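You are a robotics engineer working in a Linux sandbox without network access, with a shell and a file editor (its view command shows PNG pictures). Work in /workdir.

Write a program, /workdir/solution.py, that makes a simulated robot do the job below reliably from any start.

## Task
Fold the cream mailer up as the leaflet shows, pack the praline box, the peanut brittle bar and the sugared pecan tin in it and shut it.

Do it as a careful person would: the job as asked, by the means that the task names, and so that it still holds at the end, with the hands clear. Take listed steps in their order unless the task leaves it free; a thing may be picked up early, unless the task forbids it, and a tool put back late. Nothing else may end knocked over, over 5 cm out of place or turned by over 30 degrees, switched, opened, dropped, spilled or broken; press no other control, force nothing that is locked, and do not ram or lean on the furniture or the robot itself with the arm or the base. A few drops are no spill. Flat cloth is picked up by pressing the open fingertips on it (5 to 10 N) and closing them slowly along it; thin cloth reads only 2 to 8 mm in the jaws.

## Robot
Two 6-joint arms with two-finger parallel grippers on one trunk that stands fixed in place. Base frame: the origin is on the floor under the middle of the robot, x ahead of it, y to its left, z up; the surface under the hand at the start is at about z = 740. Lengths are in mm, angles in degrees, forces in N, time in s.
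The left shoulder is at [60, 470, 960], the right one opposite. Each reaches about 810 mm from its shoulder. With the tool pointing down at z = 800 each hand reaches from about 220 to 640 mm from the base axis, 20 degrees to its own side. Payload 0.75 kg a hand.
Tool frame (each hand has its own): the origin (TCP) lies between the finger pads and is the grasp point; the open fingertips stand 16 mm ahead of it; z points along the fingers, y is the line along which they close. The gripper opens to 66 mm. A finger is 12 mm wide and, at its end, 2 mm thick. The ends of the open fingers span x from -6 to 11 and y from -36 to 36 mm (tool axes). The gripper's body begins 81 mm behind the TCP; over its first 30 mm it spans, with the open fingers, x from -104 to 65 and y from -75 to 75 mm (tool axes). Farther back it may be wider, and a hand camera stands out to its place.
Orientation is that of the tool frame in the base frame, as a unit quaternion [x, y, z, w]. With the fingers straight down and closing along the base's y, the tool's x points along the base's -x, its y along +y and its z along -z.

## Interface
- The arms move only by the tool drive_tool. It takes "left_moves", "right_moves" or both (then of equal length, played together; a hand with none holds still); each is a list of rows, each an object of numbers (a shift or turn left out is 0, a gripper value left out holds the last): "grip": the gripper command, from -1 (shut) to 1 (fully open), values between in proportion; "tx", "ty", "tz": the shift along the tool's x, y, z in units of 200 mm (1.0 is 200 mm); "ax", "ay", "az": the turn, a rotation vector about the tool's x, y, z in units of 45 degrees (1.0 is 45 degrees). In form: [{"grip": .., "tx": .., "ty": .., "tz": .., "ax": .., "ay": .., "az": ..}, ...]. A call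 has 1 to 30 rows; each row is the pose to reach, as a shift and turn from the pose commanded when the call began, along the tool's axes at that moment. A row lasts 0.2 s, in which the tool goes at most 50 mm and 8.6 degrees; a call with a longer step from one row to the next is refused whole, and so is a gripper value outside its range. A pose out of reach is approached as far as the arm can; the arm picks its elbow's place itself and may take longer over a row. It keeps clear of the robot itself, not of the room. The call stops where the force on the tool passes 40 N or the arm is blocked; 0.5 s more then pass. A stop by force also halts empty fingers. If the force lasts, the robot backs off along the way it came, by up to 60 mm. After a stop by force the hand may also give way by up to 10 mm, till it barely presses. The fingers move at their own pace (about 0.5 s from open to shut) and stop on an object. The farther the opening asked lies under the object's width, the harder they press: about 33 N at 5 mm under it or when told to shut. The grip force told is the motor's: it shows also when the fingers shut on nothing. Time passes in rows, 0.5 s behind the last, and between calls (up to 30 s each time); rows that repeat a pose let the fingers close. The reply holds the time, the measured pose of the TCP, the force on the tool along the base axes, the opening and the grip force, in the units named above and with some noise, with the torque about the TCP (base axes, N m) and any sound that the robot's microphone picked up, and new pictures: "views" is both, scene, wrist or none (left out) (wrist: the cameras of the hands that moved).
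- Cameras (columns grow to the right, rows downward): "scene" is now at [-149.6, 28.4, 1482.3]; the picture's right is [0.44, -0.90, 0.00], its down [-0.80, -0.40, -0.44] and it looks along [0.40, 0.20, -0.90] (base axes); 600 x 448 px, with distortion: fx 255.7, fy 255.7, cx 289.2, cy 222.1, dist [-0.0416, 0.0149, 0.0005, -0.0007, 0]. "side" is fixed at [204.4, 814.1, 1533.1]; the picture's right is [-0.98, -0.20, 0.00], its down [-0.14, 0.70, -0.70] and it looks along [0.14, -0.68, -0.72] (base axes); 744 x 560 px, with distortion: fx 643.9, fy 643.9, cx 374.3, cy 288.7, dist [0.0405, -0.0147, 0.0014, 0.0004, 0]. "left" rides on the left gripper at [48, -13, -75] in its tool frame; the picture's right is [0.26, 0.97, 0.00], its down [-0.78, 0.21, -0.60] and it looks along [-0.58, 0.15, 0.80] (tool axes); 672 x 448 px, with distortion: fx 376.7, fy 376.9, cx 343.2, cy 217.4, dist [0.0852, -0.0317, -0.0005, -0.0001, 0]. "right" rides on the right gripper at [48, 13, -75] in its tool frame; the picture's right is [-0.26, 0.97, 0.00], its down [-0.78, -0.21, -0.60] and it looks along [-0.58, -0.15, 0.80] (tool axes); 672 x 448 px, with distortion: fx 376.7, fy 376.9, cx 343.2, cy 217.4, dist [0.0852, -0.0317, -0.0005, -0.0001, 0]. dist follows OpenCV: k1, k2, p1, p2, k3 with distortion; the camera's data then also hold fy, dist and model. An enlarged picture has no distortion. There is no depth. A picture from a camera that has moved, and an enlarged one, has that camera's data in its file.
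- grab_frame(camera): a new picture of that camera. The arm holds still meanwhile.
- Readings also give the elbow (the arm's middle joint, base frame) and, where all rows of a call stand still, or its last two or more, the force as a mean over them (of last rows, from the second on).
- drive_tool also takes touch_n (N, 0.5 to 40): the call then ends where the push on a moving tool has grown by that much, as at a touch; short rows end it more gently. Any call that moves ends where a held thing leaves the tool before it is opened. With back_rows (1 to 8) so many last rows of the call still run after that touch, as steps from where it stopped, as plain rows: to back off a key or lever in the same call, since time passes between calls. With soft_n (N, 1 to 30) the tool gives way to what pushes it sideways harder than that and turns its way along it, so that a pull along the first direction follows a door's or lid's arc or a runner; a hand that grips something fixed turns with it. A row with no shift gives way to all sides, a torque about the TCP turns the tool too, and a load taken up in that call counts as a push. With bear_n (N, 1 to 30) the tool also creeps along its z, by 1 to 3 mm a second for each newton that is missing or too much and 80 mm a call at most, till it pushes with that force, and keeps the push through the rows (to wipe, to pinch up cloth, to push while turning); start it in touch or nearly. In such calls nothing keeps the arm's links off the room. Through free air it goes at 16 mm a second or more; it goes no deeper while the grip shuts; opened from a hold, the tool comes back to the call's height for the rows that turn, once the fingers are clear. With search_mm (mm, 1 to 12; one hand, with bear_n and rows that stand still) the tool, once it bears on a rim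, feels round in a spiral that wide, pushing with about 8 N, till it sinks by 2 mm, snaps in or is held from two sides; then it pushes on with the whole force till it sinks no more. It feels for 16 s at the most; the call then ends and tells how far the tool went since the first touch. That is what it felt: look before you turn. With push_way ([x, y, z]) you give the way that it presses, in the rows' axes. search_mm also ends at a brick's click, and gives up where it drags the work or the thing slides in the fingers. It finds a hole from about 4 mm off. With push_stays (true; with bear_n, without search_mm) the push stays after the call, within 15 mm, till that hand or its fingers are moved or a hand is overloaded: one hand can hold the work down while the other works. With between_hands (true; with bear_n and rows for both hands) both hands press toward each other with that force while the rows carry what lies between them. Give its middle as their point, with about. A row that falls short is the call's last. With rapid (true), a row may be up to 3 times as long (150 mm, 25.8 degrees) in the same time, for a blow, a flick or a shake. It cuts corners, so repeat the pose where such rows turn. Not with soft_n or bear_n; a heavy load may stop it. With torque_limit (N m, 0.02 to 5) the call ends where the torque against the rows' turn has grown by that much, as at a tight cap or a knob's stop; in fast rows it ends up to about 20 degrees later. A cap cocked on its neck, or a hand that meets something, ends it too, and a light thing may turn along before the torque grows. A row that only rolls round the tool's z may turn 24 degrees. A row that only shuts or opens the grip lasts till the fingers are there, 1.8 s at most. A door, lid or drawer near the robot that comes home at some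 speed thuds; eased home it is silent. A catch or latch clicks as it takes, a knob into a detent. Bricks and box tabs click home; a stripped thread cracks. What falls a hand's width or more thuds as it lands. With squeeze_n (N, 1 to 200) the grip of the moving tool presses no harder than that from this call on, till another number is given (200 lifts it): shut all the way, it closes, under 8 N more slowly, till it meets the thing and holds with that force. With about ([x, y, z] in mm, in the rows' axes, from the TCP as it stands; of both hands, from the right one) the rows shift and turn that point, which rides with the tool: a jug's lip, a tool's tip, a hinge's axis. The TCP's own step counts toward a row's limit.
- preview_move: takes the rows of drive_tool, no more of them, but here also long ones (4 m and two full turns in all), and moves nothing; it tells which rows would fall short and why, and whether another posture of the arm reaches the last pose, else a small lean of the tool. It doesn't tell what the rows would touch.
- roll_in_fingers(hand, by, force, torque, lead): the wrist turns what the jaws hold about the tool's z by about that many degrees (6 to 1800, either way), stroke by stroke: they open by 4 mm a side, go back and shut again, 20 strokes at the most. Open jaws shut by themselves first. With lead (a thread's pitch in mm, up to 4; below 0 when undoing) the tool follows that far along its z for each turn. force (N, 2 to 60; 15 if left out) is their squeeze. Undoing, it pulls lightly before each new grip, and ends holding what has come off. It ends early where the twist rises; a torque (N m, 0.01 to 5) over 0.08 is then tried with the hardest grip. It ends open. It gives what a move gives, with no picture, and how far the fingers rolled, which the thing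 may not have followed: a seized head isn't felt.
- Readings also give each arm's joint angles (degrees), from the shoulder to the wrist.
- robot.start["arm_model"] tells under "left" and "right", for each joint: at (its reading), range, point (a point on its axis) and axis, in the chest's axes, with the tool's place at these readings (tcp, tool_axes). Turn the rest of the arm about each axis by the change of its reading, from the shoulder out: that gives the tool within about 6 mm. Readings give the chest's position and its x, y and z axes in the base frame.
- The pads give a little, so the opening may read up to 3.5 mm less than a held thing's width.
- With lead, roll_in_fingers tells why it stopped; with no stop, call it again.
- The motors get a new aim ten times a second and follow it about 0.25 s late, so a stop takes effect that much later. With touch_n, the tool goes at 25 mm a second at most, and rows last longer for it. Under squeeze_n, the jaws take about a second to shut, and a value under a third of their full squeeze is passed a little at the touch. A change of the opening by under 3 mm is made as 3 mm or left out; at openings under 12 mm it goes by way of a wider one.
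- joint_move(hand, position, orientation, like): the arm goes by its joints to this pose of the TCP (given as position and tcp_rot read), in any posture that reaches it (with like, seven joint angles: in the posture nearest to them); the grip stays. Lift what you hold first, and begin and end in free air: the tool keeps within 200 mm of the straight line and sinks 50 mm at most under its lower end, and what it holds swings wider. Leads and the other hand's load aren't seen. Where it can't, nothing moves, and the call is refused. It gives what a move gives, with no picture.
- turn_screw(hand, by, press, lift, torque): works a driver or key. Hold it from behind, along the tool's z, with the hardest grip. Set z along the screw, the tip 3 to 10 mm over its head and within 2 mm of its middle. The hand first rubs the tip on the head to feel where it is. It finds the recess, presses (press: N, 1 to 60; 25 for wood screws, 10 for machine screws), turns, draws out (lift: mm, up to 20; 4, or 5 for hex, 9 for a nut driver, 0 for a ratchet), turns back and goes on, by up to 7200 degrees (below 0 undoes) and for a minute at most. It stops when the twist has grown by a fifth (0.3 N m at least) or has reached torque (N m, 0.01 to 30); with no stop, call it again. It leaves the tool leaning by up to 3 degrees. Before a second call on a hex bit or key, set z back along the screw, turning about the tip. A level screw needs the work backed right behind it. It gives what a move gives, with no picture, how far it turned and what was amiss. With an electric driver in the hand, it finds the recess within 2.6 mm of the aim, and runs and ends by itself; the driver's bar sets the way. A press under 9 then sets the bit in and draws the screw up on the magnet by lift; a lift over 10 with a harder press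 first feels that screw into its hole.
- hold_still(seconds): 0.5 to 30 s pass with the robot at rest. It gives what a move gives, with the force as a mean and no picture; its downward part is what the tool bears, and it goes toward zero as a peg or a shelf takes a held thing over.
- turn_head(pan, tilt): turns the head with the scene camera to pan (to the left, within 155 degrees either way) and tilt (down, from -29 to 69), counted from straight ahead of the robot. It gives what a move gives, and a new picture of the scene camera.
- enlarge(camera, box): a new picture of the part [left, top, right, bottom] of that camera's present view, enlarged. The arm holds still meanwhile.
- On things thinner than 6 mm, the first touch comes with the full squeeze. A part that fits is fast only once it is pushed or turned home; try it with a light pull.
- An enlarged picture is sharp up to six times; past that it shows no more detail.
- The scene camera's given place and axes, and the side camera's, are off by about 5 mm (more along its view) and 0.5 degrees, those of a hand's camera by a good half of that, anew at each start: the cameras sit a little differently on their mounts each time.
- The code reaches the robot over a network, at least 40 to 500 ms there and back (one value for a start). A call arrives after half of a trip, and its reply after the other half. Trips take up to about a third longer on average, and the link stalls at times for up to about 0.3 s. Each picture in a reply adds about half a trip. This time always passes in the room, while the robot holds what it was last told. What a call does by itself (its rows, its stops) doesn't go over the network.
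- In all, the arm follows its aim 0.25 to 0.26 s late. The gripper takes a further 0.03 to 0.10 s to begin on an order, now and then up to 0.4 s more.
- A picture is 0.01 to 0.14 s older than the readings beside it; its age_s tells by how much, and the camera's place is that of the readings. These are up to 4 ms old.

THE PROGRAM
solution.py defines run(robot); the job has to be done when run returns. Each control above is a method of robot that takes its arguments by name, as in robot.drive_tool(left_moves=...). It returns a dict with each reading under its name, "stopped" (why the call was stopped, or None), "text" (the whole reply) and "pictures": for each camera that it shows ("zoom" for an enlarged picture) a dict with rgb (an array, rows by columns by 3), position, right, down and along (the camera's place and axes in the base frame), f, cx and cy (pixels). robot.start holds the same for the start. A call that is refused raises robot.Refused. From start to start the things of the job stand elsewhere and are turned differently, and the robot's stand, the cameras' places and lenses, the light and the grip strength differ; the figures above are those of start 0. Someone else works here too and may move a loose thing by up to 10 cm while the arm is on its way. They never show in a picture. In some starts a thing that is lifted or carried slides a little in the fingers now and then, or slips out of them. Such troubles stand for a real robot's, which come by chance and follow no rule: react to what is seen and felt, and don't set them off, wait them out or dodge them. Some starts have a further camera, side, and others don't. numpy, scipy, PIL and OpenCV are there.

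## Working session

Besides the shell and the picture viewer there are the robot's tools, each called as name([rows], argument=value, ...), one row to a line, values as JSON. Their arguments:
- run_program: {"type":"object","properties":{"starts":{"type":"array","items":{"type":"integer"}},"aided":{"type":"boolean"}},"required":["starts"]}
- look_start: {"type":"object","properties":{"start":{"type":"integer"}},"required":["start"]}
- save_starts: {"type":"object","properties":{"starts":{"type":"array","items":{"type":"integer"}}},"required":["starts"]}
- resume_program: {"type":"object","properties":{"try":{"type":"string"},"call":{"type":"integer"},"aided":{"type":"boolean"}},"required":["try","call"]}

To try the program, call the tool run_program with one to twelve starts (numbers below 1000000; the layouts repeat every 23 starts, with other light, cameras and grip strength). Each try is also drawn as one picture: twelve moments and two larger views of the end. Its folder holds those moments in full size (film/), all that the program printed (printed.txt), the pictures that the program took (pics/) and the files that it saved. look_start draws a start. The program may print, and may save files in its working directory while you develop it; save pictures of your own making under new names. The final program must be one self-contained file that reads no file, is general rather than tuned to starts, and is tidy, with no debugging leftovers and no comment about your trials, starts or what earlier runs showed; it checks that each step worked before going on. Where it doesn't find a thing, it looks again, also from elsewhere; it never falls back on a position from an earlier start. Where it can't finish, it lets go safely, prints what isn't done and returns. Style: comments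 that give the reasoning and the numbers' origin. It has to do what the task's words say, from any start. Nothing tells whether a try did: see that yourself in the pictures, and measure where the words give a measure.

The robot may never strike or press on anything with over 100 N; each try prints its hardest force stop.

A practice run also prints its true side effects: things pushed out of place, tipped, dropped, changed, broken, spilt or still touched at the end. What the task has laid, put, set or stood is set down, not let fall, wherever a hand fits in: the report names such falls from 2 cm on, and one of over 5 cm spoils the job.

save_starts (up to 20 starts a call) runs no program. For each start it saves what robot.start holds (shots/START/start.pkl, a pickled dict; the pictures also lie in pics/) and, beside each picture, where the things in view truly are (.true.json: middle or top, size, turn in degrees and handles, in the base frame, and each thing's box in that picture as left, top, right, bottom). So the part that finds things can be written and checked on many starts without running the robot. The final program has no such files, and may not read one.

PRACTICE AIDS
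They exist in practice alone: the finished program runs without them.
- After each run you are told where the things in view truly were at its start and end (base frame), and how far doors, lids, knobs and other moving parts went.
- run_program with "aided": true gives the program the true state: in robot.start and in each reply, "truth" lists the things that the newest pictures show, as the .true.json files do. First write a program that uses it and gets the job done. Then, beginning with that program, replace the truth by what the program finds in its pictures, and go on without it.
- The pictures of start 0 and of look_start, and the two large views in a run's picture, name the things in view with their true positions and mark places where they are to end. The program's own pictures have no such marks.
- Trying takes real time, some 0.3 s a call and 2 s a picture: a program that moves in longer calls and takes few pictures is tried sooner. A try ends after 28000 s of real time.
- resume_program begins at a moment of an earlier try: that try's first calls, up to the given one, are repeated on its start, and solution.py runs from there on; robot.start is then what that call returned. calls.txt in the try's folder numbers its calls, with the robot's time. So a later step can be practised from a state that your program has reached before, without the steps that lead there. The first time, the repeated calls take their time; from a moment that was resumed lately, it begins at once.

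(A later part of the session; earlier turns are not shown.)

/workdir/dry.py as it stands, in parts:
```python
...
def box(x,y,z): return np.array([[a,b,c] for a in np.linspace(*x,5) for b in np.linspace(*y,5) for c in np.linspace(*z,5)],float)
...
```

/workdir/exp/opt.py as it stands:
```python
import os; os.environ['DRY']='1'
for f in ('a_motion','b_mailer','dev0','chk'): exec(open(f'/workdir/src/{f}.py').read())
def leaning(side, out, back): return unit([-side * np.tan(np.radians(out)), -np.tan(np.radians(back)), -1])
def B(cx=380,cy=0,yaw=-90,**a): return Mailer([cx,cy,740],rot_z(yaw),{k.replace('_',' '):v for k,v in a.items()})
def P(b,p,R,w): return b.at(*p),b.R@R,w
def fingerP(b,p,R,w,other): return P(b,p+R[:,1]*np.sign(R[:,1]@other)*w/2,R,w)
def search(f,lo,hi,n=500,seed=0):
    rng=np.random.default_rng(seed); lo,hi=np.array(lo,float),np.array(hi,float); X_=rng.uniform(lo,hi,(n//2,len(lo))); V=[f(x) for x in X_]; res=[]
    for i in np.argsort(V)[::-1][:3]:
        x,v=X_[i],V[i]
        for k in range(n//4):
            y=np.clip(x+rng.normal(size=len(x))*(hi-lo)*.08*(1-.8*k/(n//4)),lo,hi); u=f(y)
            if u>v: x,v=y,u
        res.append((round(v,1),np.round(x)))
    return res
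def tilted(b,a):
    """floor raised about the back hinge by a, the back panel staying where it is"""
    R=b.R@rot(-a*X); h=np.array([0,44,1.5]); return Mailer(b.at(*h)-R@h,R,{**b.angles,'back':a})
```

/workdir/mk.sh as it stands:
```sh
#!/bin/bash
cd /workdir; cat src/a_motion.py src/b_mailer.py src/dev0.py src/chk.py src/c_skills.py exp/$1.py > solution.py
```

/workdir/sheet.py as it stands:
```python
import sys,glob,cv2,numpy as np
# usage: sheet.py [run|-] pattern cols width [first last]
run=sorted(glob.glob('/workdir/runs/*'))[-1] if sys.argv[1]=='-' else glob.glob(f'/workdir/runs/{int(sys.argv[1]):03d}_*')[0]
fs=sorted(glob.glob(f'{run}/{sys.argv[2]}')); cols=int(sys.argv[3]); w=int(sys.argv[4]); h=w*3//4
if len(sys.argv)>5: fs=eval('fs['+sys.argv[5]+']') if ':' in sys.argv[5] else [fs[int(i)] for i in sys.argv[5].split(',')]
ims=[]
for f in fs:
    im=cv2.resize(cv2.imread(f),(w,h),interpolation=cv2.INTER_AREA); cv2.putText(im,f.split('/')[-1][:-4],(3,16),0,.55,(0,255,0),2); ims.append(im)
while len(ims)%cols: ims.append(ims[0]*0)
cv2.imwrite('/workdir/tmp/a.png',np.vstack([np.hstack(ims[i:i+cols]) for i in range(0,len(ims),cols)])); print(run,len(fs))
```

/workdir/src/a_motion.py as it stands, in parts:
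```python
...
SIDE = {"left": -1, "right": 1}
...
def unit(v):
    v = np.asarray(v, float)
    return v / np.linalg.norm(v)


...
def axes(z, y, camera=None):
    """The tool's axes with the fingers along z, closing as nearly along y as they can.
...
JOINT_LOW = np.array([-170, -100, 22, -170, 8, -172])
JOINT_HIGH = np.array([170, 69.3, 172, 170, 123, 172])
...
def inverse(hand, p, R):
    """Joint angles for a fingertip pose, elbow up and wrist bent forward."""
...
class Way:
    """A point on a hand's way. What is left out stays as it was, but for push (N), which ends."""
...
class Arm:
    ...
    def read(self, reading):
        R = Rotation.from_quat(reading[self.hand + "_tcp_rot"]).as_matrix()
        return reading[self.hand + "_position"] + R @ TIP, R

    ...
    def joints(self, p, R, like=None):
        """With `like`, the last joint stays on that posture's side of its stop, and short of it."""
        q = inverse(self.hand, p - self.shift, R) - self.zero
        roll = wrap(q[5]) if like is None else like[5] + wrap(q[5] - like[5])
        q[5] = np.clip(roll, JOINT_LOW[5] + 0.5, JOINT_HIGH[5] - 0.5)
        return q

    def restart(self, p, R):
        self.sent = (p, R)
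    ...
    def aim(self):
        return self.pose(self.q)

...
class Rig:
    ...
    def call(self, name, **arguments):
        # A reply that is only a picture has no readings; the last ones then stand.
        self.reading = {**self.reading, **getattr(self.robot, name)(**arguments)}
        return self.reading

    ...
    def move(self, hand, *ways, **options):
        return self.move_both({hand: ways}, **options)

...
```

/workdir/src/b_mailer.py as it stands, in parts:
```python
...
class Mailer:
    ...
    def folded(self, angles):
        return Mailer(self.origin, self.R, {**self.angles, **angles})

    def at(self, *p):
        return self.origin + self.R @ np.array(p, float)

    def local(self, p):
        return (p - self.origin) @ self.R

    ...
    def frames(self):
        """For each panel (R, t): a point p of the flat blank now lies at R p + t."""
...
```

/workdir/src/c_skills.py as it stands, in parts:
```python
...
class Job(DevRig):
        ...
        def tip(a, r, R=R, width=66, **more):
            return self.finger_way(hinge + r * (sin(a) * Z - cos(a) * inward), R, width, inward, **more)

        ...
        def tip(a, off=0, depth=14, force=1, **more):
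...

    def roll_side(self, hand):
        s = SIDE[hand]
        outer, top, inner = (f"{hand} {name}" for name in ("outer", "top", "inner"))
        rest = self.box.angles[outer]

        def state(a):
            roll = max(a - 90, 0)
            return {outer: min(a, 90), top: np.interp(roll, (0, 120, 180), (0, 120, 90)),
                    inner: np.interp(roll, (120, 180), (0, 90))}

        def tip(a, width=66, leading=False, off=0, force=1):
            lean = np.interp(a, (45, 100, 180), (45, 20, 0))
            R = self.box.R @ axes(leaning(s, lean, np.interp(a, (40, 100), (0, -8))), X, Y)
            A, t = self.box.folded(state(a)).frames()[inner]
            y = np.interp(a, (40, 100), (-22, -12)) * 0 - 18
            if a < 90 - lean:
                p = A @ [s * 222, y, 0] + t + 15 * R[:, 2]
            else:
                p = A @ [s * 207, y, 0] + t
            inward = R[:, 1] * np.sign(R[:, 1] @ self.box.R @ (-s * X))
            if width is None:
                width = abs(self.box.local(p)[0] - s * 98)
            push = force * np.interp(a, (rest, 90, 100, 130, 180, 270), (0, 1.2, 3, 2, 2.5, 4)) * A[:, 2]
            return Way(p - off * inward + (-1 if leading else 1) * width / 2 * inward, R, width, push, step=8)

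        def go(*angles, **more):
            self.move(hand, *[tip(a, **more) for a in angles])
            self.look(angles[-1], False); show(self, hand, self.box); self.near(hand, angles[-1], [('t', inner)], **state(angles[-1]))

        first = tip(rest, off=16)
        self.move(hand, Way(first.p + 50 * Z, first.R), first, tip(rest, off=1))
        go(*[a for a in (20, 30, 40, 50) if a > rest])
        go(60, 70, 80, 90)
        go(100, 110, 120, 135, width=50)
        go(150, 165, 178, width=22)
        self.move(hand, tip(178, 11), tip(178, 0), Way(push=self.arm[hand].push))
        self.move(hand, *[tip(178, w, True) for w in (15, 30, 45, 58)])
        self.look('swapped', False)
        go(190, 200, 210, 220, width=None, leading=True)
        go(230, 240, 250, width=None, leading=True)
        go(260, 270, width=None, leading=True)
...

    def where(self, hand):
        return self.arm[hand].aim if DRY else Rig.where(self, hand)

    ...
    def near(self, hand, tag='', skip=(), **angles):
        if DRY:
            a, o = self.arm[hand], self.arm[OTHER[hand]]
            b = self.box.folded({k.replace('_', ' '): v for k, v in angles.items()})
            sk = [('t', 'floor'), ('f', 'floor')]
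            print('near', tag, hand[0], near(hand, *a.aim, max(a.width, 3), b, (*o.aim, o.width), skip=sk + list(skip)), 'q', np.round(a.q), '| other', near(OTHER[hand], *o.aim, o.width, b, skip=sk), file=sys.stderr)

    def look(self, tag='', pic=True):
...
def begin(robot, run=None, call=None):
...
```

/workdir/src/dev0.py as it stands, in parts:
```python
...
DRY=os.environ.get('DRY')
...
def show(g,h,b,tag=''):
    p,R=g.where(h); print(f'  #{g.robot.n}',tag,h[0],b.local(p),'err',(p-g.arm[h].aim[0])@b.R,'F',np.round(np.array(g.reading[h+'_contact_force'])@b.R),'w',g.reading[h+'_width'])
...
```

resume_program(try="042_start4", call=238, aided=true)

```text
start 4: the program ran to its end; ended at 327 s after 19 calls; force stops 0; side effects: gift box is still touched; picture: runs/043_start4/film.png
truly, at the start (base frame, mm): cream mailer middle [353.0, -24.0, 741.0], turned -94.0 degrees; praline box middle [559.0, 249.0, 748.0], turned 8.0 degrees; cream mailer inside top [357.0, -25.0, 743.0], turned -94.0 degrees; peanut brittle bar middle [391.0, -324.0, 748.0], turned 33.0 degrees; sugared pecan tin middle [629.0, -235.0, 748.0], turned 49.0 degrees; cream mailer right outer wall middle [345.0, -149.0, 741.0], turned to -0.0 degrees (shut 90.0, open 0.0); cream mailer right wall top middle [343.0, -184.0, 741.0], turned to -0.0 degrees (shut 90.0, open 0.0); cream mailer right front ear middle [273.0, -128.0, 741.0], turned to -0.0 degrees (shut 90.0, open 0.0); cream mailer right inner wall middle [341.0, -218.0, 741.0], turned to -0.0 degrees (shut 90.0, open 0.0); cream mailer right back ear middle [420.0, -138.0, 741.0], turned to 0.0 degrees (shut 90.0, open 0.0); cream mailer left front ear middle [287.0, 89.0, 741.0], turned to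 -0.0 degrees (shut 90.0, open 0.0); cream mailer front wall middle [278.0, -20.0, 741.0], turned to -0.0 degrees (shut 90.0, open 0.0); cream mailer left outer wall middle [361.0, 100.0, 741.0], turned to -0.0 degrees (shut 90.0, open 0.0); cream mailer left wall top middle [363.0, 135.0, 741.0], turned to -0.0 degrees (shut 90.0, open 0.0); cream mailer back wall middle [429.0, -29.0, 741.0], turned to -0.0 degrees (shut 90.0, open 0.0); cream mailer left inner wall middle [366.0, 169.0, 741.0], turned to -0.0 degrees (shut 90.0, open 0.0)
truly, at the end (base frame, mm): cream mailer middle [373.0, -5.0, 741.0], turned -93.0 degrees; praline box middle [559.0, 249.0, 748.0], turned 8.0 degrees; cream mailer inside top [377.0, -5.0, 743.0], turned -93.0 degrees; peanut brittle bar middle [391.0, -324.0, 748.0], turned 33.0 degrees; sugared pecan tin middle [629.0, -235.0, 748.0], turned 49.0 degrees; cream mailer front wall middle [326.0, -2.0, 773.0], turned to 84.0 degrees (shut 90.0, open 0.0); cream mailer back wall middle [429.0, -8.0, 771.0], turned to 66.7 degrees (shut 90.0, open 0.0); cream mailer right inner wall middle [362.0, -196.0, 761.0], turned to -0.3 degrees (shut 90.0, open 0.0); cream mailer right wall top middle [364.0, -163.0, 755.0], turned to -0.7 degrees (shut 90.0, open 0.0); cream mailer left front ear middle [332.0, 107.0, 771.0], turned to -1.1 degrees (shut 90.0, open 0.0); cream mailer left outer wall middle [380.0, 120.0, 742.0], turned to 0.2 degrees (shut 90.0, open 0.0); cream mailer left back ear middle [435.0, 101.0, 769.0], turned to -1.1 degrees (shut 90.0, open 0.0); cream mailer right front ear middle [339.0, -95.0, 773.0], turned to 83.4 degrees (shut 90.0, open 0.0); cream mailer right outer wall middle [366.0, -129.0, 748.0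], turned to 11.7 degrees (shut 90.0, open 0.0); cream mailer lid middle [458.0, -10.0, 839.0], turned to 0.6 degrees (shut 90.0, open 0.0); cream mailer right back ear middle [406.0, -100.0, 776.0], turned to 81.5 degrees (shut 90.0, open 0.0)
truly, parts that move: cream mailer right outer wall turns from 90 (shut) to 0 (open) degrees: -0 at the start, -0 to 11.7 on the way, 11.7 at the end; cream mailer right wall top turns from 90 (shut) to 0 (open) degrees: -0 at the start, -0.7 to -0 on the way, -0.7 at the end; cream mailer right front ear turns from 90 (shut) to 0 (open) degrees: -0 at the start, -0 to 83.4 on the way, 83.4 at the end; cream mailer right inner wall turns from 90 (shut) to 0 (open) degrees: -0 at the start, -0.3 to -0 on the way, -0.3 at the end; cream mailer right back ear turns from 90 (shut) to 0 (open) degrees: 0 at the start, 0 to 81.5 on the way, 81.5 at the end; cream mailer left front ear turns from 90 (shut) to 0 (open) degrees: -0 at the start, -1.1 to -0 on the way, -1.1 at the end; cream mailer front wall turns from 90 (shut) to 0 (open) degrees: -0 at the start, -0 to 84 on the way, 84 at the end; cream mailer left outer wall turns from 90 (shut) to 0 (open) degrees: -0 at the start, -0 to 0.2 on the way, 0.2 at the end
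  #243 15 t314 [372.8  -4.8] -93.4  f=84 b=67 ro=12 rfe=83 rbe=82
  #243  r [184.9 -19.   45.3] err [-0.7  0.5  0.5] F [-0.  1. -3.] w 65.5
  #246 20 t317 [372.8  -4.8] -93.4  f=84 b=67 ro=12 rfe=83 rbe=82
  #246  r [182.2 -19.2  54.5] err [-0.5  0.1  0.3] F [ 0.  1. -3.] w 65.5
  #250 25 t321 [372.8  -4.8] -93.4  f=84 b=67 ro=12 rfe=83 rbe=82
  #250  r [179.4 -19.5  64.4] err [ 0.8 -0.3 -0.3] F [ 2. -0. -4.] w 65.5
  #253 30 t324 [372.8  -4.8] -93.4  f=84 b=67 ro=12 rfe=83 rbe=82
  #253  r [173.4 -18.7  75.1] err [-0.2  0.4  0.3] F [ 1.  1. -2.] w 65.5
  #257 40 t327 [372.8  -4.8] -93.4  f=84 b=67 ro=12 rfe=83 rbe=82
  #257  r [161.1 -19.1  93.3] err [ 0.2 -0.2 -0.3] F [ 1. -1. -3.] w 65.5
```

```bash
cd /workdir && python3 sheet.py - 'pics/*.png' 3 450
```

```text
/workdir/runs/043_start4 9
```

View /workdir/tmp/a.png

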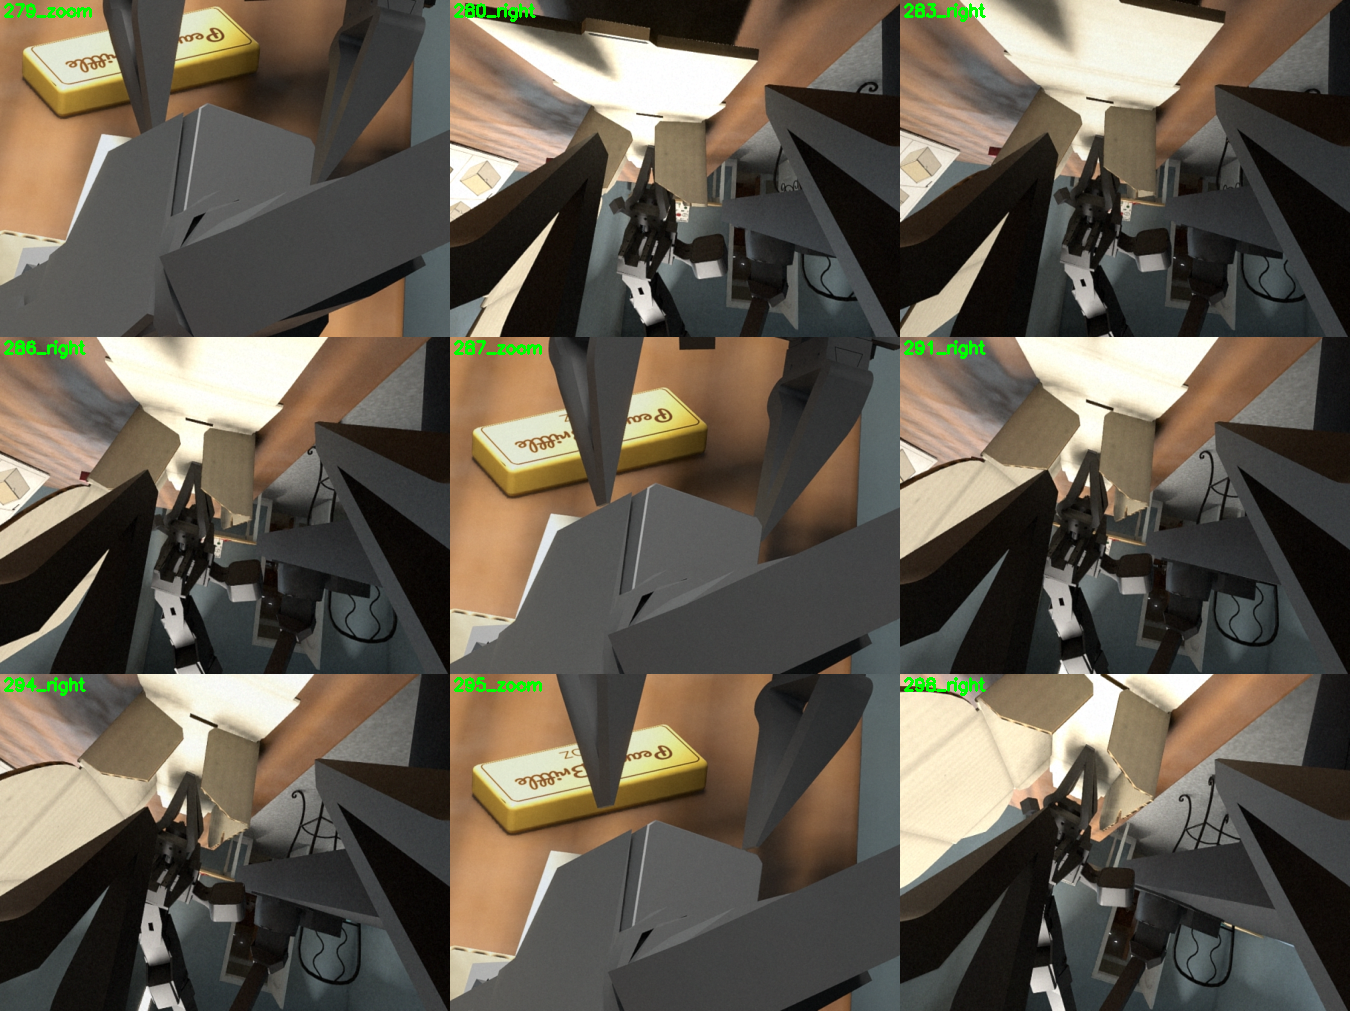

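```bash
cd /workdir && python3 - <<'E'
exec(open('/workdir/exp/opt.py').read())
R=pickle.load(open('/workdir/runs/042_start4/readings.pkl','rb'))
for n in (236,238,240,242,244,246,252): print(n,R[n]['right_joint angles'],R[n]['left_joint angles'])
R=pickle.load(open('/workdir/runs/041_start4/readings.pkl','rb'))
for n in R: print(n,R[n]['right_joint angles'])
b=B(373,-5,-93.4)
for cam in (Y,-Y):
  for l in (45,20,0): print(cam,l,inverse('right',*P(b,[190,-18,40],axes(leaning(1,l,0),X,cam),0)[:2]))
E
```

```text
236 [45.9, 16.9, 0.0, 106.0, 12.8, 47.2, -143.7] [46.7, 44.5, 0.0, 90.5, 52.2, 31.3, -169.3]
238 [25.1, 25.3, 0.0, 131.1, 91.6, 39.6, -172.1] [46.7, 44.5, 0.0, 90.5, 52.2, 31.3, -169.3]
240 [33.2, 13.9, 0.0, 125.1, 72.0, 35.1, -171.4] [46.7, 44.5, 0.0, 90.5, 52.2, 31.3, -169.3]
242 [50.3, 19.2, 0.0, 103.0, 15.5, 36.2, -144.1] [46.7, 44.5, 0.0, 90.5, 52.2, 31.3, -169.3]
244 [56.7, 30.2, 0.0, 86.6, -2.5, 50.5, -124.8] [46.7, 44.6, 0.0, 90.5, 52.2, 31.3, -169.3]
246 [58.9, 40.0, 0.0, 76.4, -8.9, 61.0, -118.8] [46.7, 44.6, 0.0, 90.5, 52.2, 31.3, -169.3]
252 [56.3, 37.3, 0.0, 89.4, -9.9, 51.4, -119.4] [46.7, 44.6, 0.0, 90.5, 52.2, 31.3, -169.3]
207 [22.6, 20.3, 0.0, 151.5, 115.4, 48.0, -90.2]
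209 [22.4, 20.2, 0.0, 151.6, 115.3, 48.1, -90.4]
211 [22.4, 20.2, 0.0, 151.6, 115.3, 48.1, -90.4]
213 [22.4, 20.2, 0.0, 151.6, 115.3, 48.1, -90.4]
215 [22.4, 20.2, 0.0, 151.6, 115.3, 48.1, -90.4]
216 [22.4, 20.2, 0.0, 151.6, 115.3, 48.1, -90.4]
217 [33.7, 12.0, 0.0, 125.1, 20.0, 36.3, -163.5]
219 [38.4, 23.1, 0.0, 121.5, 23.5, 28.2, -163.8]
221 [38.4, 24.9, 0.0, 121.6, 25.1, 26.6, -165.6]
223 [38.4, 24.9, 0.0, 121.6, 25.4, 26.5, -165.9]
225 [38.9, 25.4, 0.0, 120.5, 24.9, 27.4, -164.6]
227 [38.9, 24.5, 0.0, 120.3, 23.7, 28.4, -162.8]
229 [38.3, 24.8, 0.0, 121.1, 25.1, 27.5, -165.6]
231 [39.2, 25.3, 0.0, 120.6, 24.7, 27.2, -164.5]
233 [42.7, 16.3, 0.0, 113.5, 15.4, 41.1, -150.0]
235 [45.9, 16.9, 0.0, 106.0, 12.8, 47.2, -143.7]
[0. 1. 0.] 45 [ 24.7  24.9 131.7  92.2  38.6 124.2]
[0. 1. 0.] 20 [  36.3   20.6  122.    33.5   28.5 -168.7]
[0. 1. 0.] 0 [  44.5   25.2  109.6    0.    45.2 -132.1]
[-0. -1. -0.] 45 [ 24.2  25.3 130.7  91.1  38.8 -54.9]
[-0. -1. -0.] 20 [ 35.7  21.  121.1  33.1  29.   11.2]
[-0. -1. -0.] 0 [ 44.   25.6 108.8   0.   45.6  47.4]
```

```bash
cd /workdir && python3 - <<'E'
import re
s=open('src/a_motion.py').read()
s=s.replace("""        q[5] = np.clip(roll, JOINT_LOW[5] + 0.5, JOINT_HIGH[5] - 0.5)
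""","""        q[5] = np.clip(roll, JOINT_LOW[5] + 0.5, JOINT_HIGH[5] - 0.5)
        if abs(q[5] - roll) > 12:
            q[5] = roll
""")
open('src/a_motion.py','w').write(s)
s=open('src/c_skills.py').read()
s=s.replace("lean = np.interp(a, (45, 100, 180), (45, 20, 0))","lean = np.interp(a, (70, 100, 180), (20, 20, 0))")
s=s.replace("""(0, 1.2, 3, 2, 2.5, 4)) * A[:, 2]
""","""(0, 1.2, 3, 2, 2.5, 4)) * A[:, 2]
            push = push - s * (off == 0) * np.interp(a, (45, 70), (2.5, 0)) * A[:, 0]
""")
s=s.replace("""        first = tip(rest, off=16)
        self.move(hand, Way(first.p + 50 * Z, first.R), first, tip(rest, off=1))
        go(*[a for a in (20, 30, 40, 50) if a > rest])
""","""        first = tip(rest, off=14)
        self.move(hand, Way(first.p + 50 * Z, first.R), first, tip(rest, off=1), tip(rest))
        go(*[a for a in (16, 20, 25, 30) if a > rest])
        go(40, 50)
""")
s=s.replace("""            self.look(angles[-1], False); show(self, hand, self.box); self.near(hand, angles[-1], [('t', inner)], **state(angles[-1]))
""","""            self.call('grab_frame', camera=hand); self.look(angles[-1], False); show(self, hand, self.box); self.near(hand, angles[-1], [('t', inner)], **state(angles[-1]))
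""")
open('src/c_skills.py','w').write(s)
E
./mk.sh e22; python3 dry.py
```

```text
dry oknear 30 r  q [  39.   19.  119.   27.   33. -165.] | other room 2
near 50 r  q [  43.   16.  113.   21.   38. -155.] | other room 2
near 90 r  q [  52.   21.  100.    8.   41. -136.] | other room 2
near 135 r f-1/other 4, t-1/other 0 q [  57.   30.   87.   -3.   51. -124.] | other room 2
near 178 r f-1/other -4 q [  59.   40.   76.   -9.   61. -119.] | other room 2
near 220 r rail/other -0, t+1/ro 3, t+1/rfe 2 q [  57.   37.   89.  -10.   51. -119.] | other room 2
near 250 r t+1/ro 3, t+1/rfe 3 q [  56.   37.   92.  -10.   49. -119.] | other room 2
near 270 r f-1/f 4, f-1/ri 2, t+1/ro 3, t+1/rfe 3 q [  56.   36.   94.  -10.   48. -119.] | other room 2
```

resume_program(try="041_start4", call=235, aided=true)

```text
start 4: the program crashed; ended at 326 s after 24 calls; force stops 1, the hardest at 43 N; side effects: gift box is still touched; gift box right inner is still touched; picture: runs/044_start4/film.png
truly, at the start (base frame, mm): cream mailer middle [353.0, -24.0, 741.0], turned -94.0 degrees; praline box middle [559.0, 249.0, 748.0], turned 8.0 degrees; cream mailer inside top [357.0, -25.0, 743.0], turned -94.0 degrees; peanut brittle bar middle [391.0, -324.0, 748.0], turned 33.0 degrees; sugared pecan tin middle [629.0, -235.0, 748.0], turned 49.0 degrees; cream mailer right outer wall middle [345.0, -149.0, 741.0], turned to -0.0 degrees (shut 90.0, open 0.0); cream mailer right wall top middle [343.0, -184.0, 741.0], turned to -0.0 degrees (shut 90.0, open 0.0); cream mailer right front ear middle [273.0, -128.0, 741.0], turned to -0.0 degrees (shut 90.0, open 0.0); cream mailer right inner wall middle [341.0, -218.0, 741.0], turned to -0.0 degrees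 (shut 90.0, open 0.0); cream mailer right back ear middle [420.0, -138.0, 741.0], turned to 0.0 degrees (shut 90.0, open 0.0); cream mailer left front ear middle [287.0, 89.0, 741.0], turned to -0.0 degrees (shut 90.0, open 0.0); cream mailer front wall middle [278.0, -20.0, 741.0], turned to -0.0 degrees (shut 90.0, open 0.0); cream mailer left outer wall middle [361.0, 100.0, 741.0], turned to -0.0 degrees (shut 90.0, open 0.0); cream mailer left wall top middle [363.0, 135.0, 741.0], turned to -0.0 degrees (shut 90.0, open 0.0); cream mailer back wall middle [429.0, -29.0, 741.0], turned to -0.0 degrees (shut 90.0, open 0.0); cream mailer left inner wall middle [366.0, 169.0, 741.0], turned to -0.0 degrees (shut 90.0, open 0.0)
truly, at the end (base frame, mm): cream mailer middle [373.0, -5.0, 741.0], turned -93.0 degrees; praline box middle [559.0, 249.0, 748.0], turned 8.0 degrees; cream mailer inside top [377.0, -5.0, 743.0], turned -93.0 degrees; peanut brittle bar middle [391.0, -324.0, 748.0], turned 33.0 degrees; sugared pecan tin middle [629.0, -235.0, 748.0], turned 49.0 degrees; cream mailer right inner wall middle [367.0, -103.0, 800.0], turned to 5.0 degrees (shut 90.0, open 0.0); cream mailer right front ear middle [336.0, -80.0, 773.0], turned to 130.1 degrees (shut 90.0, open 0.0); cream mailer front wall middle [326.0, -2.0, 773.0], turned to 84.5 degrees (shut 90.0, open 0.0); cream mailer back wall middle [430.0, -8.0, 770.0], turned to 66.2 degrees (shut 90.0, open 0.0); cream mailer right wall top middle [365.0, -136.0, 790.0], turned to 110.6 degrees (shut 90.0, open 0.0); cream mailer right outer wall middle [366.0, -119.0, 765.0], turned to 49.1 degrees (shut 90.0, open 0.0); cream mailer right back ear middle [406.0, -95.0, 776.0], turned to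 94.1 degrees (shut 90.0, open 0.0); cream mailer left front ear middle [332.0, 107.0, 771.0], turned to -1.1 degrees (shut 90.0, open 0.0); cream mailer left outer wall middle [380.0, 120.0, 742.0], turned to 0.2 degrees (shut 90.0, open 0.0); cream mailer left back ear middle [435.0, 101.0, 769.0], turned to -1.1 degrees (shut 90.0, open 0.0); cream mailer right lid wing middle [452.0, -114.0, 837.0], turned to 0.1 degrees (shut 90.0, open 0.0)
truly, parts that move: cream mailer right outer wall turns from 90 (shut) to 0 (open) degrees: -0 at the start, -0 to 90.4 on the way, 49.1 at the end; cream mailer right wall top turns from 90 (shut) to 0 (open) degrees: -0 at the start, -0.7 to 110.6 on the way, 110.6 at the end; cream mailer right front ear turns from 90 (shut) to 0 (open) degrees: -0 at the start, -0 to 130.7 on the way, 130.1 at the end; cream mailer right inner wall turns from 90 (shut) to 0 (open) degrees: -0 at the start, -0.3 to 13.5 on the way, 5 at the end; cream mailer right back ear turns from 90 (shut) to 0 (open) degrees: 0 at the start, 0 to 94.3 on the way, 94.1 at the end; cream mailer left front ear turns from 90 (shut) to 0 (open) degrees: -0 at the start, -1.1 to -0 on the way, -1.1 at the end; cream mailer front wall turns from 90 (shut) to 0 (open) degrees: -0 at the start, -0 to 84.6 on the way, 84.5 at the end; cream mailer left outer wall turns from 90 (shut) to 0 (open) degrees: -0 at the start, -0 to 0.2 on the way, 0.2 at the end
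  #236 x t304 [372.8  -4.9] -93.4  f=84 b=67 ro=12 rfe=83 rbe=82
  #241 30 t311 [372.8  -4.8] -93.4  f=84 b=67 ro=27 rT=3 ri=3 rfe=83 rbe=82
  #241  r [168.4 -18.6  61.5] err [-1.  -0.6 -0.2] F [ 1. -0. -4.] w 65.9
  #244 50 t313 [372.8  -4.8] -93.4  f=84 b=67 ro=43 rT=7 ri=6 rfe=83 rbe=82
  #244  r [141.1 -18.6  95.1] err [ 0.1 -0.7 -1.2] F [ 0.  0. -3.] w 65.9
  #247 90 t316 [372.8  -4.9] -93.3  f=83 b=67 ro=84 rT=7 ri=6 rfe=88 rbe~82
  #247  r [ 63.7 -18.9 126.7] err [-0.1  0.4  0.3] F [ 6. -3.  0.] w 65.9
  #250 135 t319 [372.8  -4.9] -93.4  f=83 b=67 ro=90 rT=31 ri=14 rfe=90 rbe=90
  #250  r [ 33.4 -19.1 107.1] err [-0.7 -0.5  0.9] F [ 6. -3.  1.] w 50.0
  #253 178 t321 [372.8  -4.9] -93.4  f=83 b=67 ro=88 rT=81 ri=12 rfe=89 rbe=88
  #253  r [ 32.6 -18.1  67.1] err [ 0.8 -0.  -0.8] F [ 7. -2.  2.] w 21.8
  #257 swapped t324 [372.8  -4.8] -93.3  f=83 b=67 ro=40 rT=101 ri=10 rfe=82 rbe=82
Traceback (most recent call last):
  File "solution.py", line 831, in run
    g.roll_side('right')
    ~~~~~~~~~~~^^^^^^^^^
  File "solution.py", line 782, in roll_side
    go(190, 200, 210, 220, width=None, leading=True)
    ~~^^^^^^^^^^^^^^^^^^^^^^^^^^^^^^^^^^^^^^^^^^^^^^
  File "solution.py", line 769, in go
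    self.move(hand, *[tip(a, **more) for a in angles])
    ~~~~~~~~~^^^^^^^^^^^^^^^^^^^^^^^^^^^^^^^^^^^^^^^^^
  File "solution.py", line 258, in move
    return self.move_both({hand: ways}, **options)
           ~~~~~~~~~~~~~~^^^^^^^^^^^^^^^^^^^^^^^^^
  File "solution.py", line 275, in move_both
    raise Trouble("the arm was stopped: " + str(self.reading["stopped"]))
<run_path>.Trouble: the arm was stopped: stopped in row 7 (right hand): the force on the tool passed its limit at 43 N (the readings are from after the stop); the commanded pose is now the measured one
```

```bash
cd /workdir
python3 - <<'E'
s=open('src/c_skills.py').read()
a=s.index("    def roll_side(self, hand):"); b=s.index("    def where(self, hand):")
new='''    def side_way(self, hand, a, leading=False, off=0, force=1):
        """A finger behind the side flap's free edge; `a` is the inner wall's angle from flat."""
        s = SIDE[hand]
        lean = np.interp(a, (100, 180), (20, 0))
        R = self.box.R @ axes(leaning(s, lean, np.interp(a, (40, 100), (0, -8))), X, Y)
        A, t = self.box.folded(self.rolled(hand, a)).frames()[hand + " inner"]
        inward = R[:, 1] * np.sign(R[:, 1] @ self.box.R @ (-s * X))
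        face = unit(R[:, 2] - 0.42 * leading * inward)
        down = face if face @ A[:, 2] < 0 and a < 120 else -s * A[:, 0]
        p = A @ [s * 222, -18, 0] + t + 15 * down - (off + 2 * leading * (a < 180)) * inward
        width = 66 if a < 195 else self.box.local(p)[0] * -s + 97
        push = force * np.interp(a, (10, 90, 100, 130, 180, 270), (0.5, 1.2, 3, 2, 2.5, 4)) * A[:, 2]
        push = push - force * s * np.interp(a, (45, 70, 150, 180, 200), (2.5, 0, 0, -1.5, 0)) * A[:, 0]
        return Way(p + (-1 if leading else 1) * width / 2 * inward, R, width, push, step=8)

    def rolled(self, hand, a):
        roll = max(a - 90, 0)
        return {hand + " outer": min(a, 90), hand + " top": np.interp(roll, (0, 90, 120, 180), (0, 80, 100, 90)),
                hand + " inner": np.interp(roll, (0, 90, 120, 180), (0, 10, 20, 90))}

    def side_go(self, hand, *angles, **more):
        self.move(hand, *[self.side_way(hand, a, **more) for a in angles])
        self.call('grab_frame', camera=hand); self.look(angles[-1], False); show(self, hand, self.box); self.near(hand, angles[-1], [('t', hand + ' inner')], **self.rolled(hand, angles[-1]))

    def stand_side(self, hand):
        rest = self.box.angles[hand + " outer"]
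        first = self.side_way(hand, rest, off=14, force=0)
        self.move(hand, Way(first.p + 50 * Z, first.R), first, self.side_way(hand, rest, off=1, force=0))
        self.side_go(hand, *[a for a in (rest, 16, 20, 25, 30, 40, 50, 60, 70, 80, 90) if a >= rest])

    def roll_side(self, hand):
        self.side_go(hand, 100, 105)
        self.call('hold_still', seconds=5)
        self.move(hand, *[self.side_way(hand, a, force=0) for a in (90, 75, 60, 45)], self.side_way(hand, 40, off=8, force=0))
        self.move(hand, Way(self.arm[hand].aim[0] + 60 * Z))
        self.look('stood')
        rest = 50 if DRY else sum(self.box.angles[f"{hand} {name}"] for name in ("outer", "top", "inner"))
        first = self.side_way(hand, rest, True, off=14, force=0)
        self.move(hand, Way(first.p + 45 * Z, first.R), first, self.side_way(hand, rest, True, off=1, force=0))
        for part in ((rest, 60, 70, 80, 90), (100, 110, 120, 135), (150, 165, 180), (190, 200, 210), (220, 230, 240), (250, 260, 270)):
            self.side_go(hand, *part, leading=True)
        self.move(hand, Way(self.box.at(SIDE[hand] * 90, -18, 20), width=0), Way(), Way())
        self.look('squeezed'); show(self, hand, self.box)
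        self.move(hand, Way(width=40), Way(), Way(), Way(self.arm[hand].aim[0] + 80 * Z))
        self.call('grab_frame', camera=hand); self.look('off')

'''
open('src/c_skills.py','w').write(s[:a]+new+s[b:])
E
cat > exp/e22.py <<'E'
def run(robot):
    g=begin(robot,44,247)
    g.roll_side('right')
E
./mk.sh e22; python3 dry.py
```

```text
dry oknear 105 r  q [  54.   23.   96.    5.   42. -133.] | other room 2
near 90 r  q [  46.   16.  113.   14.   34. -149.] | other room 2
near 135 r  q [  52.   23.  101.   -1.   44. -130.] | other room 2
near 180 r  q [  57.   34.   88.   -9.   56. -120.] | other room 2
near 210 r rail/other 0, f+1/ro 5, t+1/ro 2, t+1/rT 5, t+1/rfe 4 q [  57.   37.   88.  -10.   53. -120.] | other room 2
near 240 r rail/other 1, f+1/ro 5, t+1/ro 2, t+1/rfe 5 q [  56.   37.   90.  -10.   50. -120.] | other room 2
near 270 r f-1/ri 2, t-1/rfe 4, f+1/ro 5, t+1/ro 2, t+1/rfe 5 q [  56.   37.   93.  -10.   48. -120.] | other room 2
```

resume_program(try="044_start4", call=247, aided=true)

```text
start 4: the program ran to its end; ended at 351 s after 36 calls; force stops 0; side effects: gift box is still touched; picture: runs/045_start4/film.png
truly, at the start (base frame, mm): cream mailer middle [353.0, -24.0, 741.0], turned -94.0 degrees; praline box middle [559.0, 249.0, 748.0], turned 8.0 degrees; cream mailer inside top [357.0, -25.0, 743.0], turned -94.0 degrees; peanut brittle bar middle [391.0, -324.0, 748.0], turned 33.0 degrees; sugared pecan tin middle [629.0, -235.0, 748.0], turned 49.0 degrees; cream mailer right outer wall middle [345.0, -149.0, 741.0], turned to -0.0 degrees (shut 90.0, open 0.0); cream mailer right wall top middle [343.0, -184.0, 741.0], turned to -0.0 degrees (shut 90.0, open 0.0); cream mailer right front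 ear middle [273.0, -128.0, 741.0], turned to -0.0 degrees (shut 90.0, open 0.0); cream mailer right inner wall middle [341.0, -218.0, 741.0], turned to -0.0 degrees (shut 90.0, open 0.0); cream mailer right back ear middle [420.0, -138.0, 741.0], turned to 0.0 degrees (shut 90.0, open 0.0); cream mailer left front ear middle [287.0, 89.0, 741.0], turned to -0.0 degrees (shut 90.0, open 0.0); cream mailer front wall middle [278.0, -20.0, 741.0], turned to -0.0 degrees (shut 90.0, open 0.0); cream mailer left outer wall middle [361.0, 100.0, 741.0], turned to -0.0 degrees (shut 90.0, open 0.0); cream mailer left wall top middle [363.0, 135.0, 741.0], turned to -0.0 degrees (shut 90.0, open 0.0); cream mailer back wall middle [429.0, -29.0, 741.0], turned to -0.0 degrees (shut 90.0, open 0.0); cream mailer left inner wall middle [366.0, 169.0, 741.0], turned to -0.0 degrees (shut 90.0, open 0.0)
truly, at the end (base frame, mm): cream mailer middle [373.0, -6.0, 741.0], turned -93.0 degrees; praline box middle [559.0, 249.0, 748.0], turned 8.0 degrees; cream mailer inside top [377.0, -6.0, 743.0], turned -93.0 degrees; peanut brittle bar middle [391.0, -324.0, 748.0], turned 33.0 degrees; sugared pecan tin middle [629.0, -235.0, 748.0], turned 49.0 degrees; cream mailer front wall middle [325.0, -3.0, 772.0], turned to 82.9 degrees (shut 90.0, open 0.0); cream mailer right wall top middle [368.0, -96.0, 806.0], turned to 69.6 degrees (shut 90.0, open 0.0); cream mailer back wall middle [429.0, -9.0, 771.0], turned to 66.7 degrees (shut 90.0, open 0.0); cream mailer right front ear middle [339.0, -94.0, 773.0], turned to 89.3 degrees (shut 90.0, open 0.0); cream mailer right inner wall middle [368.0, -92.0, 776.0], turned to 108.9 degrees (shut 90.0, open 0.0); cream mailer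 right outer wall middle [368.0, -99.0, 773.0], turned to 89.8 degrees (shut 90.0, open 0.0); cream mailer left front ear middle [331.0, 106.0, 771.0], turned to -1.1 degrees (shut 90.0, open 0.0); cream mailer right back ear middle [406.0, -98.0, 776.0], turned to 89.3 degrees (shut 90.0, open 0.0); cream mailer left outer wall middle [380.0, 119.0, 742.0], turned to 0.2 degrees (shut 90.0, open 0.0); cream mailer left back ear middle [435.0, 100.0, 769.0], turned to -1.1 degrees (shut 90.0, open 0.0); cream mailer right lid wing middle [452.0, -115.0, 838.0], turned to 0.1 degrees (shut 90.0, open 0.0)
truly, parts that move: cream mailer right outer wall turns from 90 (shut) to 0 (open) degrees: -0 at the start, -0 to 90.4 on the way, 89.8 at the end; cream mailer right wall top turns from 90 (shut) to 0 (open) degrees: -0 at the start, -0.7 to 94.3 on the way, 69.6 at the end; cream mailer right front ear turns from 90 (shut) to 0 (open) degrees: -0 at the start, -0 to 90.2 on the way, 89.3 at the end; cream mailer right inner wall turns from 90 (shut) to 0 (open) degrees: -0 at the start, -0.3 to 109.8 on the way, 108.9 at the end; cream mailer right back ear turns from 90 (shut) to 0 (open) degrees: 0 at the start, 0 to 90.1 on the way, 89.3 at the end; cream mailer left front ear turns from 90 (shut) to 0 (open) degrees: -0 at the start, -1.1 to -0 on the way, -1.1 at the end; cream mailer front wall turns from 90 (shut) to 0 (open) degrees: -0 at the start, -0 to 84 on the way, 82.9 at the end; cream mailer left outer wall turns from 90 (shut) to 0 (open) degrees: -0 at the start, -0 to 0.2 on the way, 0.2 at the end
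  #250 105 t318 [372.7  -4.9] -93.4  f=83 b=67 ro=90 rT=8 ri=7 rfe=90 rbe=90
  #250  r [ 49.  -19.4 125.6] err [-1.5  0.   1.2] F [ 6. -3.  1.] w 65.9
  #256 stood t330 [372.8  -4.8] -93.3  f=83 b=67 ro~50 rfe=83 rbe=82
  #261 90 t337 [372.8  -4.8] -93.4  f=83 b=67 ro=86 rT=4 ri=4 rfe=88 rbe=87
  #261  r [128.1 -15.2 103.6] err [-0.4 -0.3  0.1] F [ 5. -4.  1.] w 65.5
  #264 135 t339 [372.9  -4.9] -93.4  f=83 b=67 ro=90 rT=29 ri=14 rfe=90 rbe=90
  #264  r [ 93.  -16.2  96.8] err [-0.3  0.9  1.6] F [ 5. -3.  3.] w 65.5
  #267 180 t341 [372.8  -4.9] -93.4  f=83 b=67 ro=90 rT=78 ri=12 rfe=90 rbe=90
  #267  r [ 75.8 -16.7  67. ] err [ 0.   1.3 -0.3] F [ 7. -3.  2.] w 65.5
  #270 210 t343 [372.8  -4.8] -93.4  f=83 b=67 ro=88 rT=90 ri=38 rfe=89 rbe=88
  #270  r [ 74.2 -17.7  40.6] err [ 1.8  0.3 -2.2] F [-2.  2.  2.] w 48.8
  #273 240 t345 [372.8  -4.8] -93.4  f=83 b=67 ro=89 rT=94 ri=61 rfe=89 rbe=89
  #273  r [ 82.6 -18.2  25. ] err [ 2.4 -0.2 -1.8] F [-3. -1.  3.] w 33.7
  #276 270 t346 [372.8  -5.6] -93.0  f=83 b=67 ro=90 rT=70 ri=106 rfe=89 rbe=89
  #276  r [ 87.8 -18.1  25. ] err [-3.2 -0.1  4.3] F [-8.  3.  0.] w 12.2
  #279 squeezed t348 [372.8  -5.6] -93.0  f=83 b=67 ro=90 rT=70 ri=110 rfe=89 rbe=89
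  #279  r [ 88.4 -18.5  24.8] err [-0.8  0.1  4.8] F [10. -7. 10.] w 8.1
  #283 off t350 [372.8  -5.6] -93.0  f=83 b=67 ro=90 rT=70 ri=109 rfe=89 rbe=89
```

```bash
cd /workdir && grep -i -E "click|sound|heard" runs/045_start4/printed.txt | head; python3 sheet.py - 'pics/*right.png' 3 450
```

```text
/workdir/runs/045_start4 9
```

View /workdir/tmp/a.png

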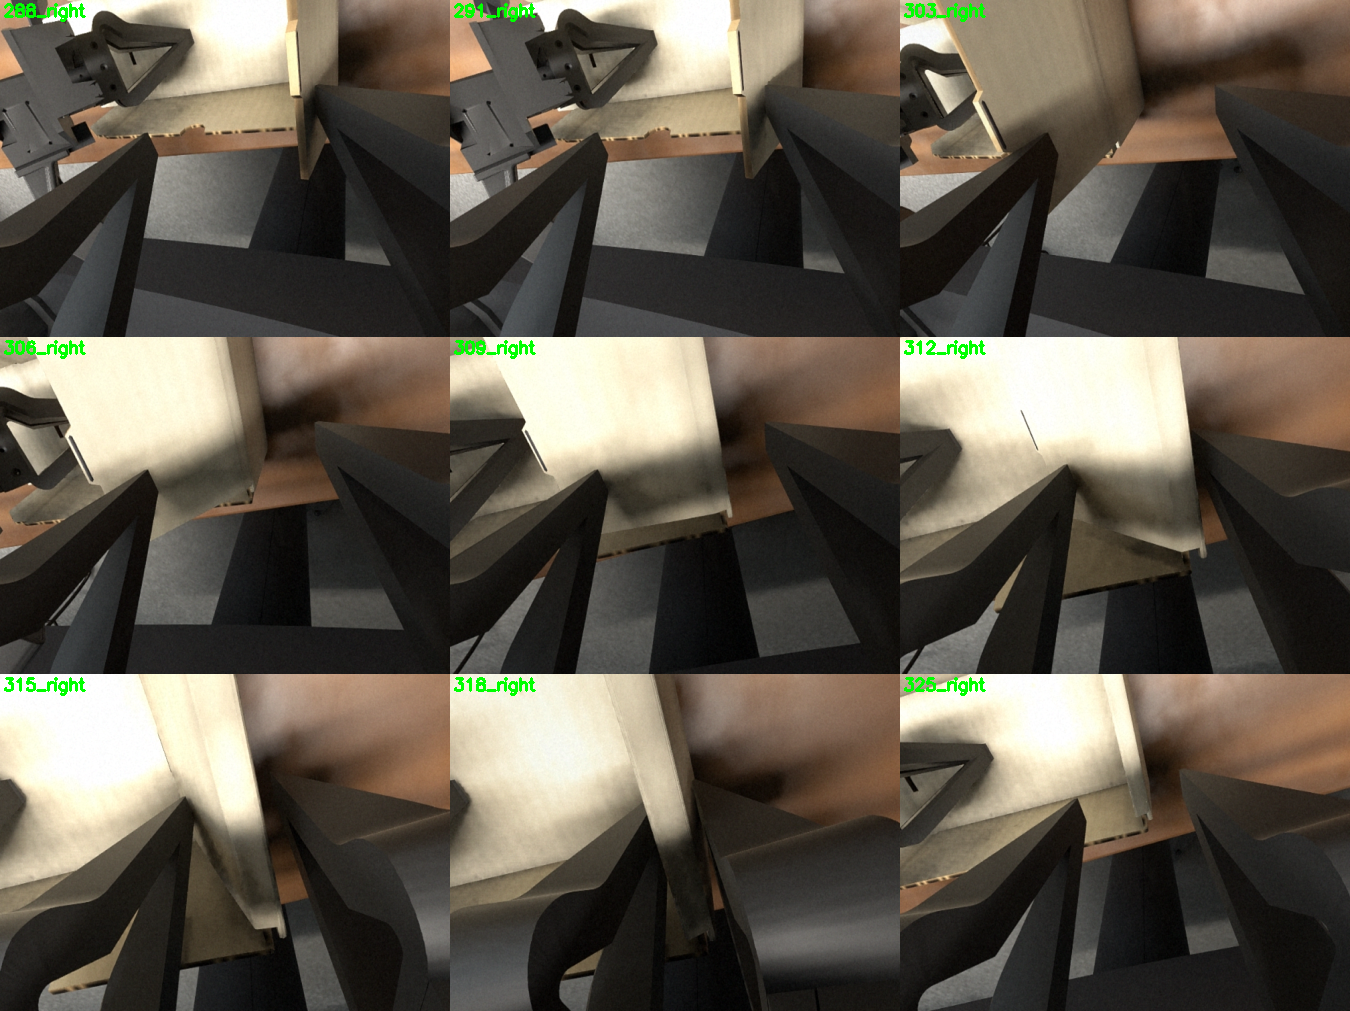

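```bash
cd /workdir && python3 - <<'E'
import pickle
R=pickle.load(open('/workdir/runs/045_start4/readings.pkl','rb'))
print(R[275].keys())
for n in (275,278,281): print(n,[l[:150] for l in R[n]['text'].split('\n') if not l.startswith(('left','right_p','right_j','right_e','chest','head','right_t'))])
print([t for t in R[283]['truth'] if 'now' not in t])
for t in R[283]['truth']:
    if 'now' in t: print(t['name'],t['now'],t['shut_open'],t.get('handles'))
E
cat runs/045_start4/pics/*_scene.json | head -20
```

```text
dict_keys(['stopped', 'text', 't', 'left_position', 'left_tcp_rot', 'left_contact_force', 'left_torque', 'left_width', 'left_grasp_force', 'left_joint angles', 'left_elbow', 'right_position', 'right_tcp_rot', 'right_contact_force', 'right_torque', 'right_width', 'right_grasp_force', 'right_joint angles', 'right_elbow', 'chest position', 'chest axes', 'head pan, tilt', 'taken', 'truth', "right joints allow a turn about the tool's z of", 'left_mean force', 'right_mean force'])
275 ['t: 346.1', 'right_contact_force: [3.9, 8.1, 0.1]', 'right_width: 12.2', 'right_grasp_force: 10.7', "right joints allow a turn about the tool's z of: [290.0, -50.0]"]
278 ['t: 347.6', 'right_contact_force: [-7.0, -9.3, 9.8]', 'right_mean force: [-6.72, -8.11, 8.71]', 'right_width: 8.1', 'right_grasp_force: 24.7', "right joints allow a turn about the tool's z of: [290.0, -50.0]"]
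281 ['t: 350.4', 'right_contact_force: [0.0, 0.3, -3.8]', 'right_width: 40.3', 'right_grasp_force: 0.1', "right joints allow a turn about the tool's z of: [290.0, -50.0]"]
[{'name': 'cream mailer', 'centre': [373.0, -6.0, 741.0], 'size': [186.0, 88.0, 3.0], 'yaw': -93.0, 'tilt': 0, 'foot_top_z': [740.0, 743.0]}, {'name': 'praline box', 'centre': [559.0, 249.0, 748.0], 'size': [95.0, 50.0, 16.0], 'yaw': 8.0, 'tilt': 0, 'foot_top_z': [740.0, 756.0]}, {'name': 'cream mailer inside', 'top': [377.0, -6.0, 743.0], 'size': [142.0, 61.0], 'yaw': -93.0}, {'name': 'peanut brittle bar', 'centre': [391.0, -324.0, 748.0], 'size': [100.0, 40.0, 16.0], 'yaw': 33.0, 'tilt': 0, 'foot_top_z': [740.0, 756.0]}, {'name': 'sugared pecan tin', 'centre': [629.0, -235.0, 748.0], 'size': [53.0, 53.0, 16.0], 'yaw': 49.0, 'tilt': 0, 'foot_top_z': [740.0, 756.0]}]
cream mailer front wall 82.9 [90.0, 0.0] None
cream mailer right wall top 69.6 [90.0, 0.0] None
cream mailer back wall 66.7 [90.0, 0.0] None
cream mailer right front ear 89.3 [90.0, 0.0] [[352.0, -95.0, 771.0]]
cream mailer right inner wall 108.9 [90.0, 0.0] [[368.0, -91.0, 753.0]]
cream mailer right outer wall 89.8 [90.0, 0.0] None
cream mailer left front ear -1.1 [90.0, 0.0] [[332.0, 119.0, 767.0]]
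cream mailer right back ear 89.3 [90.0, 0.0] [[393.0, -97.0, 778.0]]
cream mailer left outer wall 0.2 [90.0, 0.0] None
cream mailer left back ear -1.1 [90.0, 0.0] [[434.0, 113.0, 765.0]]
cream mailer right lid wing 0.1 [90.0, 0.0] [[453.0, -138.0, 845.0]]
{"position": [-133.1, 0.0, 1492.7], "right": [-0.0007, -1.0, 0.0], "down": [-0.8187, 0.0005, -0.5742], "along": [0.5742, -0.0004, -0.8187], "f": 265.8, "cx": 289.2, "cy": 222.1, "fy": 265.7, "dist": [-0.0416, 0.0149, 0.0005, -0.0007, 0], "model": "radial", "age_s": 0.036}{"position": [-133.3, -0.2, 1492.7], "right": [-0.0007, -1.0, -0.0001], "down": [-0.8186, 0.0006, -0.5743], "along": [0.5743, -0.0003, -0.8186], "f": 265.8, "cx": 289.2, "cy": 222.1, "fy": 265.7, "dist": [-0.0416, 0.0149, 0.0005, -0.0007, 0], "model": "radial", "age_s": 0.022}{"position": [-133.1, -0.1, 1492.7], "right": [-0.0007, -1.0, 0.0], "down": [-0.8187, 0.0005, -0.5742], "along": [0.5742, -0.0004, -0.8187], "f": 265.8, "cx": 289.2, "cy": 222.1, "fy": 265.7, "dist": [-0.0416, 0.0149, 0.0005, -0.0007, 0], "model": "radial", "age_s": 0.026}
```

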